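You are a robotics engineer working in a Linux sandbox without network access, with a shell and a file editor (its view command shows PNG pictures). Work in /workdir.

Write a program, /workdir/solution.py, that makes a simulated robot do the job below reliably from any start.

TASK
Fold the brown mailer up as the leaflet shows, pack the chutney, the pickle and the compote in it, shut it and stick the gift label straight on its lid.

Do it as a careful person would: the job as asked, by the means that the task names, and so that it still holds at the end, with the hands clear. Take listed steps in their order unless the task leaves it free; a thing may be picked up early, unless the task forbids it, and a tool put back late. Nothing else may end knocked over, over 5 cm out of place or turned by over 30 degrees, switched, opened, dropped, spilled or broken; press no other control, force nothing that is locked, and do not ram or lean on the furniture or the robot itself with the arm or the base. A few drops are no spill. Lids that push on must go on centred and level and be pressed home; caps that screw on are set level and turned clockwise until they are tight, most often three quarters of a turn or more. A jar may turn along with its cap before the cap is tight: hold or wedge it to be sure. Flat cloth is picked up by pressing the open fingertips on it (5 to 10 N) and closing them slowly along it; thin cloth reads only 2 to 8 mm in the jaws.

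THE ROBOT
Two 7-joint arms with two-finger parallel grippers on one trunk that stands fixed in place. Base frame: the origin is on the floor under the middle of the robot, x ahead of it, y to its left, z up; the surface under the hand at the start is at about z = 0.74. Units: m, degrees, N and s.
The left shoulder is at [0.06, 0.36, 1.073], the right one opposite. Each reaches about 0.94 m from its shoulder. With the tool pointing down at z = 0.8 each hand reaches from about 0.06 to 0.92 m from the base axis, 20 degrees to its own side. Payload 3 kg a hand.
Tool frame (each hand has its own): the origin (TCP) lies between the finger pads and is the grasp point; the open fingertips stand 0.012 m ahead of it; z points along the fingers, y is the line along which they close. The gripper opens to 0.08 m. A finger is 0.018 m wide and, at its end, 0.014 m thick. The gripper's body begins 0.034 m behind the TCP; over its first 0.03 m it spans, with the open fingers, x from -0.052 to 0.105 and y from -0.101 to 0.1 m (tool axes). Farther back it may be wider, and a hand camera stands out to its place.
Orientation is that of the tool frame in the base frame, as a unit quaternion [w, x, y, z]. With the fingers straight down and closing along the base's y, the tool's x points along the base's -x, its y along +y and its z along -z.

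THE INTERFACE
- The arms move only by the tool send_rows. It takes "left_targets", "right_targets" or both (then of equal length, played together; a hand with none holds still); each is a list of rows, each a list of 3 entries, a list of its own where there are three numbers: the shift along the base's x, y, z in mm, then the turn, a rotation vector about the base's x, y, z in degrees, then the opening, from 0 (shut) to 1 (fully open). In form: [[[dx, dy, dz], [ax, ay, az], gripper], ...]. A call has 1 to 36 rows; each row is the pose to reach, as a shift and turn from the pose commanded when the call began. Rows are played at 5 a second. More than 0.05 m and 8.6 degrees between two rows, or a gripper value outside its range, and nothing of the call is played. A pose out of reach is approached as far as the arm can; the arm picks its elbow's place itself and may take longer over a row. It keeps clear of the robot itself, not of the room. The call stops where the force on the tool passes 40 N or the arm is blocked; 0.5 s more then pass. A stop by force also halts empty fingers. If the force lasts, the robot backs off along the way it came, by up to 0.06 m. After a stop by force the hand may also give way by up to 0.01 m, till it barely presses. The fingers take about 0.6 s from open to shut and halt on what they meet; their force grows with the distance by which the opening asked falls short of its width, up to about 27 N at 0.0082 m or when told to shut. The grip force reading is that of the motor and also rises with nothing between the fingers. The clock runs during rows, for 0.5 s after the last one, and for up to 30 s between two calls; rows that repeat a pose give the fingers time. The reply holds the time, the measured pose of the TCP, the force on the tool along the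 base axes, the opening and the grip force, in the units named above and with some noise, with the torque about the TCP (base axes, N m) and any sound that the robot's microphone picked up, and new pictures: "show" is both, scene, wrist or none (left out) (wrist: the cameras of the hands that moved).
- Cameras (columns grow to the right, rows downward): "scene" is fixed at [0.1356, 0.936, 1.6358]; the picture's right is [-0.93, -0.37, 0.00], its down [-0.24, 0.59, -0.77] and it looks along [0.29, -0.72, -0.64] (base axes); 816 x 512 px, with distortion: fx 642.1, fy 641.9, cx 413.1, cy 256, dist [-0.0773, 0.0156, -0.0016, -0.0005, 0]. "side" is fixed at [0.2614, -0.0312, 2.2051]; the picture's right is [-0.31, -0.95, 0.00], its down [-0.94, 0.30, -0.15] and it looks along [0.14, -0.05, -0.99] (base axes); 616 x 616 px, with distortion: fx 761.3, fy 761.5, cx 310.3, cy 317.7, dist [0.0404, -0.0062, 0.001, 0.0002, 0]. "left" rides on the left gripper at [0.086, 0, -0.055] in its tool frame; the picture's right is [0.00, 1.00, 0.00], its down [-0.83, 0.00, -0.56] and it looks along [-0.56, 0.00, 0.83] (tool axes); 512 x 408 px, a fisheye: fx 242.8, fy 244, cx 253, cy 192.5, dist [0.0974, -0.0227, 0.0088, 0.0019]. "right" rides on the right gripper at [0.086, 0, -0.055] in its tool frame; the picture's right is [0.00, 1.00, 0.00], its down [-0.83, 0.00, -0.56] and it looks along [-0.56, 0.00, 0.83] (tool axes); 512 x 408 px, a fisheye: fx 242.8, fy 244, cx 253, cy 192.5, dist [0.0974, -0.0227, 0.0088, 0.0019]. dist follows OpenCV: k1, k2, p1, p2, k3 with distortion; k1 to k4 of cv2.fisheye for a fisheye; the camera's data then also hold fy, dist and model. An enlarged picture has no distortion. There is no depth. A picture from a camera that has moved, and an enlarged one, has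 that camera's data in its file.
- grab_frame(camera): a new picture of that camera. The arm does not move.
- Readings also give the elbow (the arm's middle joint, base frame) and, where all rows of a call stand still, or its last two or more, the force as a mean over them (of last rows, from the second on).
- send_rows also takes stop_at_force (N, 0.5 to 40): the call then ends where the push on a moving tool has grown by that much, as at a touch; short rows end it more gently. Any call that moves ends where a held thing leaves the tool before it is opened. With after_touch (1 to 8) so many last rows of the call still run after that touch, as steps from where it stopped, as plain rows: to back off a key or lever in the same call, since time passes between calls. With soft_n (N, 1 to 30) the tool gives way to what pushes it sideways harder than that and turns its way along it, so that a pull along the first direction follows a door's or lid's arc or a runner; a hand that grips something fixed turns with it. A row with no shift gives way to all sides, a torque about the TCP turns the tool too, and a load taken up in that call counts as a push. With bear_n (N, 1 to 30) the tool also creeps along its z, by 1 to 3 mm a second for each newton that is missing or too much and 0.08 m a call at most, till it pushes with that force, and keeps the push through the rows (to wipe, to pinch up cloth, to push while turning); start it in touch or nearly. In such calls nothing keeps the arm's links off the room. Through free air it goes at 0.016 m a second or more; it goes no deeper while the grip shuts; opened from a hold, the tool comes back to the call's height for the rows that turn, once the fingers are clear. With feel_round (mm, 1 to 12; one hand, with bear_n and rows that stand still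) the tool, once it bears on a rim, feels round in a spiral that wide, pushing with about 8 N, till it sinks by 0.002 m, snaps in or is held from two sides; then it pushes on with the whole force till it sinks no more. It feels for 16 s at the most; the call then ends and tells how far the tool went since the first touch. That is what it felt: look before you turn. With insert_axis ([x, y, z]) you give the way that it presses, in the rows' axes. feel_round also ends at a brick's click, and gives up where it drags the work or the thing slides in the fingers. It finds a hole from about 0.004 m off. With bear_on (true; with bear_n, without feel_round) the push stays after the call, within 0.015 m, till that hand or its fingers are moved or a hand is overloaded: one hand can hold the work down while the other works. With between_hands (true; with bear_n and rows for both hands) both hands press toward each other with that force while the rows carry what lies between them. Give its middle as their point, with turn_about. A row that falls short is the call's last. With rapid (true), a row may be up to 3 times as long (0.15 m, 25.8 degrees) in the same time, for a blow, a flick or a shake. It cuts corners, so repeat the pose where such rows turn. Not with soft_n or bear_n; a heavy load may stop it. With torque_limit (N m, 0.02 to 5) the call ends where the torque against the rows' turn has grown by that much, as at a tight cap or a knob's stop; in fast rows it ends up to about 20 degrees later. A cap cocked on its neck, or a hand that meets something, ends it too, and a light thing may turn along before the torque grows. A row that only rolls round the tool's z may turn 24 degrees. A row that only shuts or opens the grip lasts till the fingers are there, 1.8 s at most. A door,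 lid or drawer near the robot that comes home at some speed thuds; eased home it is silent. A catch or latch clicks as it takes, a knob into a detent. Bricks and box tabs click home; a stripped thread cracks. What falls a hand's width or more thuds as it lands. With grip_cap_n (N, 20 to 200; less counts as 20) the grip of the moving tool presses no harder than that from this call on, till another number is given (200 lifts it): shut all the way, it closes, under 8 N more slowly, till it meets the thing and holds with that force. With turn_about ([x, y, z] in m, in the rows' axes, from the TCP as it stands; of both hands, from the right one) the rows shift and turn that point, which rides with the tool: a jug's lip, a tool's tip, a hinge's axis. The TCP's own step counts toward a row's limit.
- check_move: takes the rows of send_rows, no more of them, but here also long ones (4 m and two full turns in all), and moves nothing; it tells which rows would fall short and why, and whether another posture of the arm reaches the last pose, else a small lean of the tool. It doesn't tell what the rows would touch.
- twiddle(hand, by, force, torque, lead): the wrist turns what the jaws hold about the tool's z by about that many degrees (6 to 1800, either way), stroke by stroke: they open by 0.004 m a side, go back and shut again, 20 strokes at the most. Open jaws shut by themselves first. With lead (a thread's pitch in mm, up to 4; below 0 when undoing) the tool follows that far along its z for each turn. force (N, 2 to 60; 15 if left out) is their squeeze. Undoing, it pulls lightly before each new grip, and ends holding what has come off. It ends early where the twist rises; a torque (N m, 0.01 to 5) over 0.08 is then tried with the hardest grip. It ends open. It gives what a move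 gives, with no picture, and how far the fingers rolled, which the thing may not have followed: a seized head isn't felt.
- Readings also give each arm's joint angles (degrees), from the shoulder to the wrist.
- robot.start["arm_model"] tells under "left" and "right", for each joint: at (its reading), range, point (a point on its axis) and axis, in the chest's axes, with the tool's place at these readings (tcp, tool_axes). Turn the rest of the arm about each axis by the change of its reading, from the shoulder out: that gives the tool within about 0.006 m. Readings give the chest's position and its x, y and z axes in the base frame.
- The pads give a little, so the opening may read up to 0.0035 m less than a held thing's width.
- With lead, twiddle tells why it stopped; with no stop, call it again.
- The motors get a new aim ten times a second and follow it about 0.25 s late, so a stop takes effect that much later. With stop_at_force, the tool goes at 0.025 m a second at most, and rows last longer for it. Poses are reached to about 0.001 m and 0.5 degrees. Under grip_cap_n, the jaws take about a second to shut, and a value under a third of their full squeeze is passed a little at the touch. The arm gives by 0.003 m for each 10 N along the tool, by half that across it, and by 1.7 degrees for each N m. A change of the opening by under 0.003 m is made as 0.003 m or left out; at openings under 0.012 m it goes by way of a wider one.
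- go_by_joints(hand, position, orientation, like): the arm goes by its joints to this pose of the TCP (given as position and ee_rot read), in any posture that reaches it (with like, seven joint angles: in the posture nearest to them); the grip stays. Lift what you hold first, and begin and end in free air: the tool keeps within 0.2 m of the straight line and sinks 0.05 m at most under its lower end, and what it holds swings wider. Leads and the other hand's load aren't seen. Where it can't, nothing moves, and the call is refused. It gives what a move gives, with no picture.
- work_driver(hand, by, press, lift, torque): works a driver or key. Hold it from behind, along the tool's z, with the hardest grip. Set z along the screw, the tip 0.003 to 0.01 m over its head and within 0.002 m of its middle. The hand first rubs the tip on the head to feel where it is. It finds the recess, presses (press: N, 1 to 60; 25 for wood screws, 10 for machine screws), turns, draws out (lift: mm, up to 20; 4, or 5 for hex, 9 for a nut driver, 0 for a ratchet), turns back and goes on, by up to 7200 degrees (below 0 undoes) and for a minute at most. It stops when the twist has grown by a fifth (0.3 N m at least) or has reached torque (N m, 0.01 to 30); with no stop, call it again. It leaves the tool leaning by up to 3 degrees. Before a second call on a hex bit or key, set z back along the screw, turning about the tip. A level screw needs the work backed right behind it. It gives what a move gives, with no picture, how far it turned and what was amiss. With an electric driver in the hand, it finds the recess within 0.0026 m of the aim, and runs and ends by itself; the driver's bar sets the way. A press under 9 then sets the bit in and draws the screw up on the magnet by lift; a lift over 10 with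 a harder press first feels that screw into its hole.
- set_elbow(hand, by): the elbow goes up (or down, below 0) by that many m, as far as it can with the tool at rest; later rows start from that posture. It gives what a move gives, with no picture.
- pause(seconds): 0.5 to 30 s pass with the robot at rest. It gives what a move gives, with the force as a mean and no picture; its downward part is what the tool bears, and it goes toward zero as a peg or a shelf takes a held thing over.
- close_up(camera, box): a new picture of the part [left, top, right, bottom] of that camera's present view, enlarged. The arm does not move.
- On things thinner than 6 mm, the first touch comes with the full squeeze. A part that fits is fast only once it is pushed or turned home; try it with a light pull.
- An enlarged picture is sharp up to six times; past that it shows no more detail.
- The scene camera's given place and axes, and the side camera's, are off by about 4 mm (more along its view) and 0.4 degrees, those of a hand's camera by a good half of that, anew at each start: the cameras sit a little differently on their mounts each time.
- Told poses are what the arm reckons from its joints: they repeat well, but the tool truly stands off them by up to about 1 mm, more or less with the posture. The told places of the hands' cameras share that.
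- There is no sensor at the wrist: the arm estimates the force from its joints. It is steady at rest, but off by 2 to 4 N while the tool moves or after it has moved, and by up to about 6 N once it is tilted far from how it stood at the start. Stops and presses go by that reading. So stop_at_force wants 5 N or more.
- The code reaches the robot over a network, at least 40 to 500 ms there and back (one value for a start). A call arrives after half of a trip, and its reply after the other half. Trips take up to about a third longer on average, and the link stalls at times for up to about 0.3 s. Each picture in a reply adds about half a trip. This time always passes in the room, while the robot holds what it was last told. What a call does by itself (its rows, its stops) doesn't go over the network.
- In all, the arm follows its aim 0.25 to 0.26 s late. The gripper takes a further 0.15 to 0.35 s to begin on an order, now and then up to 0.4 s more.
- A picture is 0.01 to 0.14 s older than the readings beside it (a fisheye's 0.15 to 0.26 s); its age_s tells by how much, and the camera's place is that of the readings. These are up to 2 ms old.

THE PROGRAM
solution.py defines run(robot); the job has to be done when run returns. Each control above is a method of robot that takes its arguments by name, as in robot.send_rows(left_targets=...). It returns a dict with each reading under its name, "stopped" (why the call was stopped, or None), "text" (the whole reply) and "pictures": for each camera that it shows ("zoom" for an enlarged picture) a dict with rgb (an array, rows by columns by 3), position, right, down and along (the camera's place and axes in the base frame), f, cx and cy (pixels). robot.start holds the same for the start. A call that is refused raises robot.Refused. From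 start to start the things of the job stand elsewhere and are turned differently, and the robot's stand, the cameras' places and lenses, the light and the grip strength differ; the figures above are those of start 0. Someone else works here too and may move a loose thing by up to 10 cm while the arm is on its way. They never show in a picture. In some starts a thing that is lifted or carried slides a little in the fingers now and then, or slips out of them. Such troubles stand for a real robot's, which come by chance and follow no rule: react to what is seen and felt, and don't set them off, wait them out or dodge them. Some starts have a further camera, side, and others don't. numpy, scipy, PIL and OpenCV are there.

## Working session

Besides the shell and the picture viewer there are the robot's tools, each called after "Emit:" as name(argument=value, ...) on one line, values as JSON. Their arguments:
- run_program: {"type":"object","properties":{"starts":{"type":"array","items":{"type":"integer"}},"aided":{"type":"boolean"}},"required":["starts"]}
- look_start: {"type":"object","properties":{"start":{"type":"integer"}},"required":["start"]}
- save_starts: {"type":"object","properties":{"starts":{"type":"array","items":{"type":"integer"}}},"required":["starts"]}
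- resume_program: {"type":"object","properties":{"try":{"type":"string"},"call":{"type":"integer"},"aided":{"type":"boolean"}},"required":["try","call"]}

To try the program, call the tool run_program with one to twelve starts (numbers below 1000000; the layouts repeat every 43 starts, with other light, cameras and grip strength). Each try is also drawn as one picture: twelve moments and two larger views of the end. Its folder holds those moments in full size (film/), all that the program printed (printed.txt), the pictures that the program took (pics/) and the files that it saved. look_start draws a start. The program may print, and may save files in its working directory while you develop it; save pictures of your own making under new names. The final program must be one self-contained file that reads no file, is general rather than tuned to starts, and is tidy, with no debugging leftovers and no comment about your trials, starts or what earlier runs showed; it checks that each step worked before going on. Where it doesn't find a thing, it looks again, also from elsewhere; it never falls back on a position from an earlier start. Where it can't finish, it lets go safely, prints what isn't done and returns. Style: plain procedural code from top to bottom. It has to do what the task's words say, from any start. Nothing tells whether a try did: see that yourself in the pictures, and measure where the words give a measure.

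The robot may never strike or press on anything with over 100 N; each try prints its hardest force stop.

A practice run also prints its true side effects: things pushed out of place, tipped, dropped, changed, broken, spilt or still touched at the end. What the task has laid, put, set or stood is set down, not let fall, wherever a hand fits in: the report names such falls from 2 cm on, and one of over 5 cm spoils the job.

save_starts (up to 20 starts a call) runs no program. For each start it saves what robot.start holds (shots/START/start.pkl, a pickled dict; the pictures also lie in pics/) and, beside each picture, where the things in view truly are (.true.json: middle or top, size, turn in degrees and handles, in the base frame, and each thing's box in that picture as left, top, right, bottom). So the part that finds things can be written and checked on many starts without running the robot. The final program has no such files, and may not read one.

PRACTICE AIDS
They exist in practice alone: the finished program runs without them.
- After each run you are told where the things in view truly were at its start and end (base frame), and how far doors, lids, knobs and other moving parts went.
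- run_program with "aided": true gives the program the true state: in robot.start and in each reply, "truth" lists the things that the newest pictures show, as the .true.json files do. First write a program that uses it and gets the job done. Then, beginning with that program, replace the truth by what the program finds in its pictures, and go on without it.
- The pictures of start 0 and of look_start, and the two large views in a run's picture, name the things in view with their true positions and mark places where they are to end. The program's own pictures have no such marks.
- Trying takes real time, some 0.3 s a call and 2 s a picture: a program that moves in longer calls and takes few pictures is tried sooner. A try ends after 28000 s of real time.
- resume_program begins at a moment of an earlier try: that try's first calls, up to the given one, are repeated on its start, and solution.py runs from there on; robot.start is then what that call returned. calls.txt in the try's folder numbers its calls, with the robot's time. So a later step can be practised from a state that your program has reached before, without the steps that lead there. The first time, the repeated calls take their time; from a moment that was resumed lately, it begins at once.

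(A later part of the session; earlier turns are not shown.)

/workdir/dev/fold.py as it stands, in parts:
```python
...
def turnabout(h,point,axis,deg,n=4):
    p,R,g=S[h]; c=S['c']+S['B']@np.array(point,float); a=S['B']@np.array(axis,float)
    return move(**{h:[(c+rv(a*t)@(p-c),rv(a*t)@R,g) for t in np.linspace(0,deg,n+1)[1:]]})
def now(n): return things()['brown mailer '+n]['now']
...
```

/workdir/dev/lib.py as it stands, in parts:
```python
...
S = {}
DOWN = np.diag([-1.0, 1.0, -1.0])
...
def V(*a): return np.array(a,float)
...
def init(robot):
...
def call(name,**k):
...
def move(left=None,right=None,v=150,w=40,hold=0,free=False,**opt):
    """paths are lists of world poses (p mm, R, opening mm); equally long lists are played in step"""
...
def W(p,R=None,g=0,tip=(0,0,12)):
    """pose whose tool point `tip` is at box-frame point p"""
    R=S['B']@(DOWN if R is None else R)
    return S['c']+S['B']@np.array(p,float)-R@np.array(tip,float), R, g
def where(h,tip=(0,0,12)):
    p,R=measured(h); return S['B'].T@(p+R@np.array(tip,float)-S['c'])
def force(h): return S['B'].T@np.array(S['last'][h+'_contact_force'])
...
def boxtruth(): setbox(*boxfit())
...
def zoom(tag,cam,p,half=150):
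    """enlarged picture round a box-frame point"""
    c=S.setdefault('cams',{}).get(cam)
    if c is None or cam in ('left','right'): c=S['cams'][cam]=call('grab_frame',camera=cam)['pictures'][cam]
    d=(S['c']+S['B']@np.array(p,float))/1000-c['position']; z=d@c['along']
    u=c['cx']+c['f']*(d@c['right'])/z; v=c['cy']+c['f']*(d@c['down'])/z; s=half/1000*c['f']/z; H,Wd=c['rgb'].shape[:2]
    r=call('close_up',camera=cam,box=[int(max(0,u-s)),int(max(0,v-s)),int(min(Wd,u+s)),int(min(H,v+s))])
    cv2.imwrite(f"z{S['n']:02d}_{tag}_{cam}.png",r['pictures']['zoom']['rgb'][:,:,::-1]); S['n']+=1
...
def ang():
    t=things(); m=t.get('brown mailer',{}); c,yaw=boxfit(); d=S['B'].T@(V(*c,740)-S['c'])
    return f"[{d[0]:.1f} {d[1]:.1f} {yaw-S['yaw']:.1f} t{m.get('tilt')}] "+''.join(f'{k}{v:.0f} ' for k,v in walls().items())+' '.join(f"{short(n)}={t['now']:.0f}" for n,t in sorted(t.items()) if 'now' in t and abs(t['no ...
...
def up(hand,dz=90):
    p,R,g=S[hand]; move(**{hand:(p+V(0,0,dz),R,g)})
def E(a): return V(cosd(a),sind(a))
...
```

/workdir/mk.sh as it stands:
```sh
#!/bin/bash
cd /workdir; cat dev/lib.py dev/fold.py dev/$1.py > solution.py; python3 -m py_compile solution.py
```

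View /workdir/view/m.png

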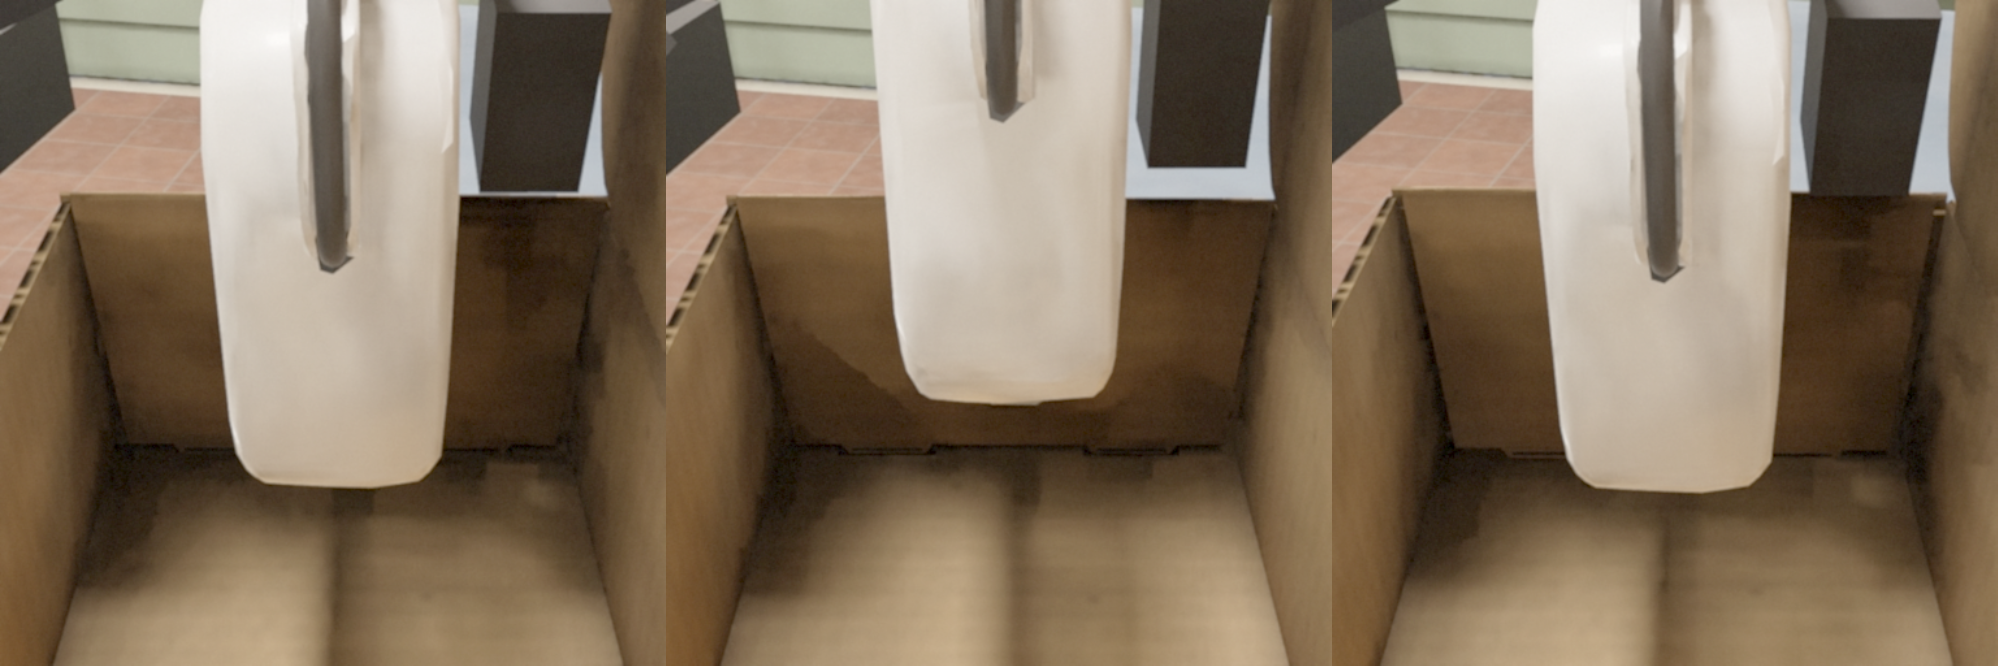

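```bash
cd /workdir && cat >> dev/fold.py <<'E'
def tab(h):
    o,t,i=(now(h+' '+n) for n in ('outer wall','wall top','inner wall')); p=V(108.5,1.5)+69*E(o)+7*E(o+t)+70*E(o+t+i)
    return f"tab y{p[0]:.2f} z{p[1]:.2f} ({o},{t},{i})"
E
cat > dev/e20.py <<'E'
def run(robot):
    init(robot); call('grab_frame',camera='side'); boxtruth(); print(ang(),force('right'))
    h='left'; sg=1
    def rep(t): print(t,force(h),where(h),S['last'][h+'_opening'],S['last'][h+'_grasp_force'],ang()[:32],tab(h))
    p,R,g=S['right']; move(right=(p,R,g+5),hold=3); move(right=(p,R,g+5),hold=1); print(force('right'),ang())
    move(**{h:W((0,105,28),DOWN,20)},v=60,hold=1); rep('sq')
    move(**{h:W((0,105,24),DOWN,20)},v=30,hold=1); rep('p')
    for t,n in ((6,15),(2,15),(2,15),(2,15),(2,15),(0,22),(0,28),(-2,28),(0,35),(-2,35)):
        if t: turnabout(h,(0,105,75),(sg,0,0),t,2)
        f=force(h); p,R,g=S[h]; d=V(f[0]/6,0,np.clip((f[2]-n)/3.3,-3,3))
        r=move(**{h:(p+S['B']@d,R,g)},v=30,hold=1)
        rep(t)
        if r['stopped']: break
    zoom('b','right',(0,100,30),80)
    p,R,_=S[h]; move(**{h:(p,R,40)},hold=3); print('open',ang()); up(h); print('end',ang())
E
./mk.sh e20
```

```text
(no output)
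```

Emit:
resume_program(try="040_start12", call=102, aided=true)

```text
start 12: the program ran to its end; ended at 252 s after 26 calls; force stops 0; side effects: jam box right front ear is still touched; jam box right back ear is still touched; picture: runs/047_start12/film.png
truly, at the start (base frame, m): brown mailer middle [0.461, -0.05, 0.741], turned -81.0 degrees; chutney middle [0.749, 0.117, 0.762], turned -11.0 degrees; brown mailer inside top [0.465, -0.05, 0.743], turned -81.0 degrees; pickle middle [0.563, 0.342, 0.762], turned -173.0 degrees; compote middle [0.644, 0.242, 0.762], turned -111.0 degrees; gift label middle [0.583, -0.459, 0.815], turned -76.0 degrees; brown mailer left inner wall middle [0.426, 0.165, 0.742], turned to 0.0 degrees (shut 90.0, open 0.0); brown mailer left back ear middle [0.538, 0.099, 0.742], turned to 0.0 degrees (shut 90.0, open 0.0); brown mailer left wall top middle [0.432, 0.128, 0.742], turned to 0.0 degrees (shut 90.0, open 0.0); brown mailer left outer wall middle [0.438, 0.091, 0.742], turned to 0.0 degrees (shut 90.0, open 0.0); brown mailer right wall top middle [0.491, -0.229, 0.742], turned to 0.0 degrees (shut 90.0, open 0.0); brown mailer right outer wall middle [0.485, -0.191, 0.742], turned to 0.0 degrees (shut 90.0, open 0.0); brown mailer right inner wall middle [0.497, -0.265, 0.742], turned to 0.0 degrees (shut 90.0, open 0.0); brown mailer left lid wing middle [0.64, 0.104, 0.742], turned to 0.0 degrees (shut 90.0, open 0.0); brown mailer right front ear middle [0.385, -0.2, 0.741], turned to 0.0 degrees (shut 90.0, open 0.0); brown mailer right back ear middle [0.582, -0.167, 0.742], turned to 0.0 degrees (shut 90.0, open 0.0)
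truly, at the end (base frame, m): brown mailer middle [0.459, -0.047, 0.742], turned -79.0 degrees; chutney middle [0.749, 0.118, 0.762], turned -11.0 degrees; brown mailer inside top [0.463, -0.046, 0.743], turned -79.0 degrees; pickle middle [0.563, 0.342, 0.762], turned -173.0 degrees; compote middle [0.644, 0.242, 0.762], turned -111.0 degrees; gift label middle [0.583, -0.459, 0.815], turned -76.0 degrees; brown mailer left inner wall middle [0.436, 0.069, 0.811], turned to 77.4 degrees (shut 90.0, open 0.0); brown mailer right back ear middle [0.518, -0.146, 0.776], turned to 82.3 degrees (shut 90.0, open 0.0); brown mailer right front ear middle [0.443, -0.161, 0.776], turned to 82.6 degrees (shut 90.0, open 0.0); brown mailer left wall top middle [0.43, 0.102, 0.799], turned to 36.6 degrees (shut 90.0, open 0.0); brown mailer left lid wing middle [0.508, 0.089, 0.876], turned to -1.5 degrees (shut 90.0, open 0.0); brown mailer right outer wall middle [0.487, -0.187, 0.742], turned to 0.6 degrees (shut 90.0, open 0.0); brown mailer left front ear middle [0.402, 0.05, 0.776], turned to 89.0 degrees (shut 90.0, open 0.0); brown mailer left back ear middle [0.476, 0.065, 0.776], turned to 88.4 degrees (shut 90.0, open 0.0); brown mailer right lid wing middle [0.556, -0.153, 0.876], turned to -0.9 degrees (shut 90.0, open 0.0); brown mailer left outer wall middle [0.434, 0.081, 0.769], turned to 51.7 degrees (shut 90.0, open 0.0)
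truly, parts that move: brown mailer left inner wall turns from 90 (shut) to 0 (open) degrees: 0 at the start, 0 to 132.4 on the way, 77.4 at the end; brown mailer left back ear turns from 90 (shut) to 0 (open) degrees: 0 at the start, 0 to 89.6 on the way, 88.4 at the end; brown mailer left wall top turns from 90 (shut) to 0 (open) degrees: 0 at the start, 0 to 69.7 on the way, 36.6 at the end; brown mailer left outer wall turns from 90 (shut) to 0 (open) degrees: 0 at the start, 0 to 90.5 on the way, 51.7 at the end; brown mailer right wall top turns from 90 (shut) to 0 (open) degrees: 0 at the start, 0 to 0.5 on the way, 0.5 at the end; brown mailer right outer wall turns from 90 (shut) to 0 (open) degrees: 0 at the start, 0 to 0.6 on the way, 0.6 at the end; brown mailer right inner wall turns from 90 (shut) to 0 (open) degrees: 0 at the start, 0 to 26.6 on the way, 26.6 at the end; brown mailer left lid wing turns from 90 (shut) to 0 (open) degrees: 0 at the start, -2.6 to 0 on the way, -1.5 at the end
resume match 0.48989794855659907
[0.0 0.0 0.0 t0] B91 F91 L90 liw=132 llw=-3 low=90 lwt=33 rbe=93 [ 1.7  1.3 18.8]
[1.5 0.1 2.2] [0.0 1.0 -0.1 t0] B91 F91 L90 liw=128 low=90 lwt=40 rfe=88
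sq [-1.4 -1.4  5.5] [  0.5 103.9  30.1] 0.0201 1.0 [0.2 2.8 -0.2 t0] B90 F90 L89 li tab y86.06 z8.51 (90.4,35.2,129.6)
p [-2.7  0.8 16. ] [  0.6 103.7  30. ] 0.0201 0.5 [0.2 2.8 -0.2 t0] B89 F89 L89 li tab y86.01 z8.38 (90.3,37.1,127.8)
6 [-1.8 -2.  15.2] [  0.8 107.6  29.5] 0.0201 1.8 [0.2 2.8 -0.2 t0] B89 F89 L89 li tab y91.89 z6.37 (90.4,44.4,126.0)
2 [-1.3 -2.5 14.6] [  0.8 109.3  29.4] 0.0201 1.3 [0.2 2.8 -0.2 t0] B89 F89 L89 li tab y94.13 z5.68 (90.4,48.0,124.5)
2 [-0.3 -5.4 14.1] [  0.9 110.7  29.3] 0.0204 1.3 [0.3 3.0 -0.2 t0] B89 F89 L88 li tab y96.08 z5.16 (90.4,51.0,123.3)
2 [-1.5 -4.5 15.5] [  0.9 112.   29. ] 0.0201 1.0 [0.3 3.0 -0.2 t0] B89 F89 L88 li tab y98.59 z4.56 (90.4,55.1,121.5)
2 [-2.  -2.3 14.6] [  0.9 113.6  28.7] 0.0201 0.9 [0.3 3.0 -0.2 t0] B89 F89 L88 li tab y100.78 z4.08 (90.4,58.9,119.7)
0 [ 0.7 -4.  17.8] [  0.8 113.6  27.9] 0.0201 0.3 [0.3 3.0 -0.2 t0] B89 F89 L88 li tab y100.53 z3.11 (90.0,68.2,110.6)
0 [-1.1 -1.6 26.4] [  0.8 113.3  27.8] 0.0198 0.4 [0.3 3.0 -0.2 t0] B89 F89 L88 li tab y100.49 z3.00 (89.9,69.3,109.5)
-2 [-0.7 -1.6 29.2] [  0.8 111.9  27.7] 0.0198 0.0 [0.2 3.2 -0.3 t0] B89 F89 L88 li tab y100.48 z2.97 (89.9,69.6,109.2)
0 [ 0.2  0.7 31.8] [  0.8 111.8  27.7] 0.0198 0.0 [0.2 3.2 -0.3 t0] B89 F89 L88 li tab y100.47 z2.96 (89.9,69.7,109.1)
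-2 [ 0.1  1.  33.5] [  0.9 110.1  27.5] 0.0198 0.1 [0.2 3.2 -0.3 t0] B89 F89 L88 li tab y100.47 z2.96 (89.9,69.7,109.1)
open [0.5 4.0 -0.2 t0] B88 F89 L87 liw=106 low=89 lwt=56 rbe=85 rfe=84
end [-0.2 5.5 -0.2 t0] B87 F88 L87 lbe=88 liw=77 low=52 lwt=37 rbe=82 rfe=83
```

```bash
cd /workdir
cat > dev/e20.py <<'E'
def run(robot):
    init(robot); call('grab_frame',camera='side'); boxtruth(); print(ang(),force('right'))
    h='left'; sg=1
    def rep(t): print(t,force(h),where(h),S['last'][h+'_opening'],S['last'][h+'_grasp_force'],ang()[:32],tab(h))
    def push(n):
        f=force(h); p,R,g=S[h]; d=V(f[0]/6,0,np.clip((f[2]-n)/3.3,-5,5))
        return move(**{h:(p+S['B']@d,R,g)},v=30,hold=1)
    move(**{h:W((0,105,31),DOWN,0)},v=60,hold=3); rep('sq'); yc=where(h)[1]+force(h)[1]/7
    move(**{h:W((0,yc,31),DOWN,16)},v=60,hold=2); rep('o')
    move(**{h:W((0,yc,25),DOWN,16)},v=30,hold=1); rep('p')
    turnabout(h,(0,yc,75),(sg,0,0),7,2); rep('t')
    for t,n in ((1,15),(0,24),(0,30),(-2,30),(0,35),(-2,35),(0,37)):
        if t: turnabout(h,(0,105,75),(sg,0,0),t,2)
        r=push(n); rep(t)
        if r['stopped']: break
    zoom('b','right',(0,100,30),80)
    p,R,_=S[h]; move(**{h:(p,R,40)},hold=3); print('open',ang()); up(h); print('end',ang())
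E
./mk.sh e20
```

```text
(no output)
```

Emit:
resume_program(try="040_start12", call=102, aided=true)

```text
start 12: the program ran to its end; ended at 243 s after 19 calls; force stops 0; side effects: jam box right front ear is still touched; jam box right back ear is still touched; picture: runs/048_start12/film.png
truly, at the start (base frame, m): brown mailer middle [0.461, -0.05, 0.741], turned -81.0 degrees; chutney middle [0.749, 0.117, 0.762], turned -11.0 degrees; brown mailer inside top [0.465, -0.05, 0.743], turned -81.0 degrees; pickle middle [0.563, 0.342, 0.762], turned -173.0 degrees; compote middle [0.644, 0.242, 0.762], turned -111.0 degrees; gift label middle [0.583, -0.459, 0.815], turned -76.0 degrees; brown mailer left inner wall middle [0.426, 0.165, 0.742], turned to 0.0 degrees (shut 90.0, open 0.0); brown mailer left back ear middle [0.538, 0.099, 0.742], turned to 0.0 degrees (shut 90.0, open 0.0); brown mailer left wall top middle [0.432, 0.128, 0.742], turned to 0.0 degrees (shut 90.0, open 0.0); brown mailer left outer wall middle [0.438, 0.091, 0.742], turned to 0.0 degrees (shut 90.0, open 0.0); brown mailer right wall top middle [0.491, -0.229, 0.742], turned to 0.0 degrees (shut 90.0, open 0.0); brown mailer right outer wall middle [0.485, -0.191, 0.742], turned to 0.0 degrees (shut 90.0, open 0.0); brown mailer right inner wall middle [0.497, -0.265, 0.742], turned to 0.0 degrees (shut 90.0, open 0.0); brown mailer left lid wing middle [0.64, 0.104, 0.742], turned to 0.0 degrees (shut 90.0, open 0.0); brown mailer right front ear middle [0.385, -0.2, 0.741], turned to 0.0 degrees (shut 90.0, open 0.0); brown mailer right back ear middle [0.582, -0.167, 0.742], turned to 0.0 degrees (shut 90.0, open 0.0)
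truly, at the end (base frame, m): brown mailer middle [0.46, -0.052, 0.741], turned -79.0 degrees; chutney middle [0.749, 0.118, 0.762], turned -11.0 degrees; brown mailer inside top [0.464, -0.051, 0.743], turned -79.0 degrees; pickle middle [0.563, 0.342, 0.762], turned -173.0 degrees; compote middle [0.644, 0.242, 0.762], turned -111.0 degrees; gift label middle [0.583, -0.459, 0.815], turned -76.0 degrees; brown mailer left wall top middle [0.438, 0.057, 0.813], turned to 45.1 degrees (shut 90.0, open 0.0); brown mailer right back ear middle [0.515, -0.146, 0.774], turned to 92.6 degrees (shut 90.0, open 0.0); brown mailer right front ear middle [0.445, -0.162, 0.775], turned to 88.5 degrees (shut 90.0, open 0.0); brown mailer left inner wall middle [0.444, 0.03, 0.793], turned to 90.7 degrees (shut 90.0, open 0.0); brown mailer left lid wing middle [0.5, 0.082, 0.877], turned to -1.6 degrees (shut 90.0, open 0.0); brown mailer left outer wall middle [0.438, 0.057, 0.776], turned to 85.7 degrees (shut 90.0, open 0.0); brown mailer right outer wall middle [0.488, -0.192, 0.742], turned to 0.4 degrees (shut 90.0, open 0.0); brown mailer right lid wing middle [0.548, -0.159, 0.877], turned to -0.9 degrees (shut 90.0, open 0.0); brown mailer left front ear middle [0.404, 0.044, 0.775], turned to 89.5 degrees (shut 90.0, open 0.0); brown mailer left back ear middle [0.474, 0.059, 0.774], turned to 89.5 degrees (shut 90.0, open 0.0)
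truly, parts that move: brown mailer left inner wall turns from 90 (shut) to 0 (open) degrees: 0 at the start, 0 to 132.4 on the way, 90.7 at the end; brown mailer left back ear turns from 90 (shut) to 0 (open) degrees: 0 at the start, 0 to 89.6 on the way, 89.5 at the end; brown mailer left wall top turns from 90 (shut) to 0 (open) degrees: 0 at the start, 0 to 70 on the way, 45.1 at the end; brown mailer left outer wall turns from 90 (shut) to 0 (open) degrees: 0 at the start, 0 to 90.5 on the way, 85.7 at the end; brown mailer right wall top turns from 90 (shut) to 0 (open) degrees: 0 at the start, 0 to 0.5 on the way, 0.5 at the end; brown mailer right outer wall turns from 90 (shut) to 0 (open) degrees: 0 at the start, 0 to 0.4 on the way, 0.4 at the end; brown mailer right inner wall turns from 90 (shut) to 0 (open) degrees: 0 at the start, 0 to 0 on the way, 0 at the end; brown mailer left lid wing turns from 90 (shut) to 0 (open) degrees: 0 at the start, -2.7 to 0 on the way, -1.6 at the end
resume match 0.48989794855659907
[0.0 0.0 0.0 t0] B91 F91 L90 liw=132 llw=-3 low=90 lwt=33 rbe=93 [ 1.7  1.3 18.8]
sq [ 2.1 -1.4  1.6] [  1.  105.1  31.8] 0.0105 19.6 [0.0 0.0 0.0 t0] B91 F91 L90 liw tab y98.13 z5.13 (90.5,49.6,126.3)
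o [ 0.5 -2.6  0.1] [  0.3 104.5  30.9] 0.0168 1.8 [0.0 0.2 0.0 t0] B91 F91 L90 liw tab y92.77 z6.12 (90.4,45.5,125.7)
p [-1.6 -0.8 13. ] [  0.4 103.4  29.4] 0.0165 0.6 [0.0 0.2 0.0 t0] B91 F91 L90 liw tab y92.31 z6.10 (90.3,46.7,124.2)
t [-0.1 -5.3  9. ] [  0.4 108.2  29.4] 0.0171 2.6 [0.0 0.2 0.0 t0] B91 F91 L90 liw tab y98.24 z4.94 (90.5,51.4,124.7)
1 [-0.3 -3.7 12.3] [  0.4 108.7  29.2] 0.0168 2.0 [0.0 0.2 0.0 t0] B91 F91 L90 liw tab y99.56 z4.51 (90.4,55.1,122.3)
0 [-1.7 -1.8 20.2] [  0.3 108.4  28.7] 0.0165 0.7 [0.0 0.2 0.0 t0] B91 F91 L90 liw tab y99.88 z4.03 (90.3,59.7,118.2)
0 [-3.7  0.2 29.1] [  0.6 108.2  27.9] 0.0162 0.2 [0.0 0.2 0.0 t0] B91 F91 L90 liw tab y99.63 z3.01 (89.9,69.5,108.6)
-2 [-2.7 -0.4 28. ] [  0.7 106.7  27.8] 0.0162 0.0 [0.0 0.2 0.0 t0] B91 F91 L90 liw tab y99.49 z2.99 (89.8,69.8,108.2)
0 [-2.9  1.  34.2] [  0.8 106.5  27.7] 0.0162 0.0 [0.0 0.2 0.0 t0] B91 F91 L90 liw tab y99.49 z2.98 (89.8,69.9,108.1)
-2 [-2.6  2.4 36.1] [  0.6 104.8  27.4] 0.0162 0.0 [0.0 0.2 0.0 t0] B91 F91 L90 liw tab y99.48 z2.97 (89.8,70.0,108.0)
0 [-1.   4.  36.3] [  0.6 104.7  27.4] 0.0162 0.1 [0.0 0.0 0.0 t0] B91 F91 L90 liw tab y99.48 z2.97 (89.8,70.0,108.0)
open [-0.1 0.5 -0.1 t0] B91 F91 L90 liw=102 low=89 lwt=57 rbe=93
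end [-0.2 0.4 -0.2 t0] B91 F91 L90 liw=91 llw=-2 low=86 lwt=45 rbe=93 rfe=88
```

```bash
cd /workdir; ls; cat mk.sh; ls dev tools; ls runs | tail -5
```

```text
__pycache__
dev
mk.sh
pics
runs
shots
solution.py
start0
tools
view
#!/bin/bash
cd /workdir; cat dev/lib.py dev/fold.py dev/$1.py > solution.py; python3 -m py_compile solution.py
dev:
e01.py
e02.py
e03.py
e04.py
e05.py
e06.py
e07.py
e08.py
e09.py
e10.py
e11.py
e12.py
e13.py
e14.py
e15.py
e16.py
e17.py
e18.py
e19.py
e20.py
fold.py
lib.py

tools:
cam.py
lg.py
mont.py
off.py
truth.py
044_start12
045_start12
046_start12
047_start12
048_start12
```

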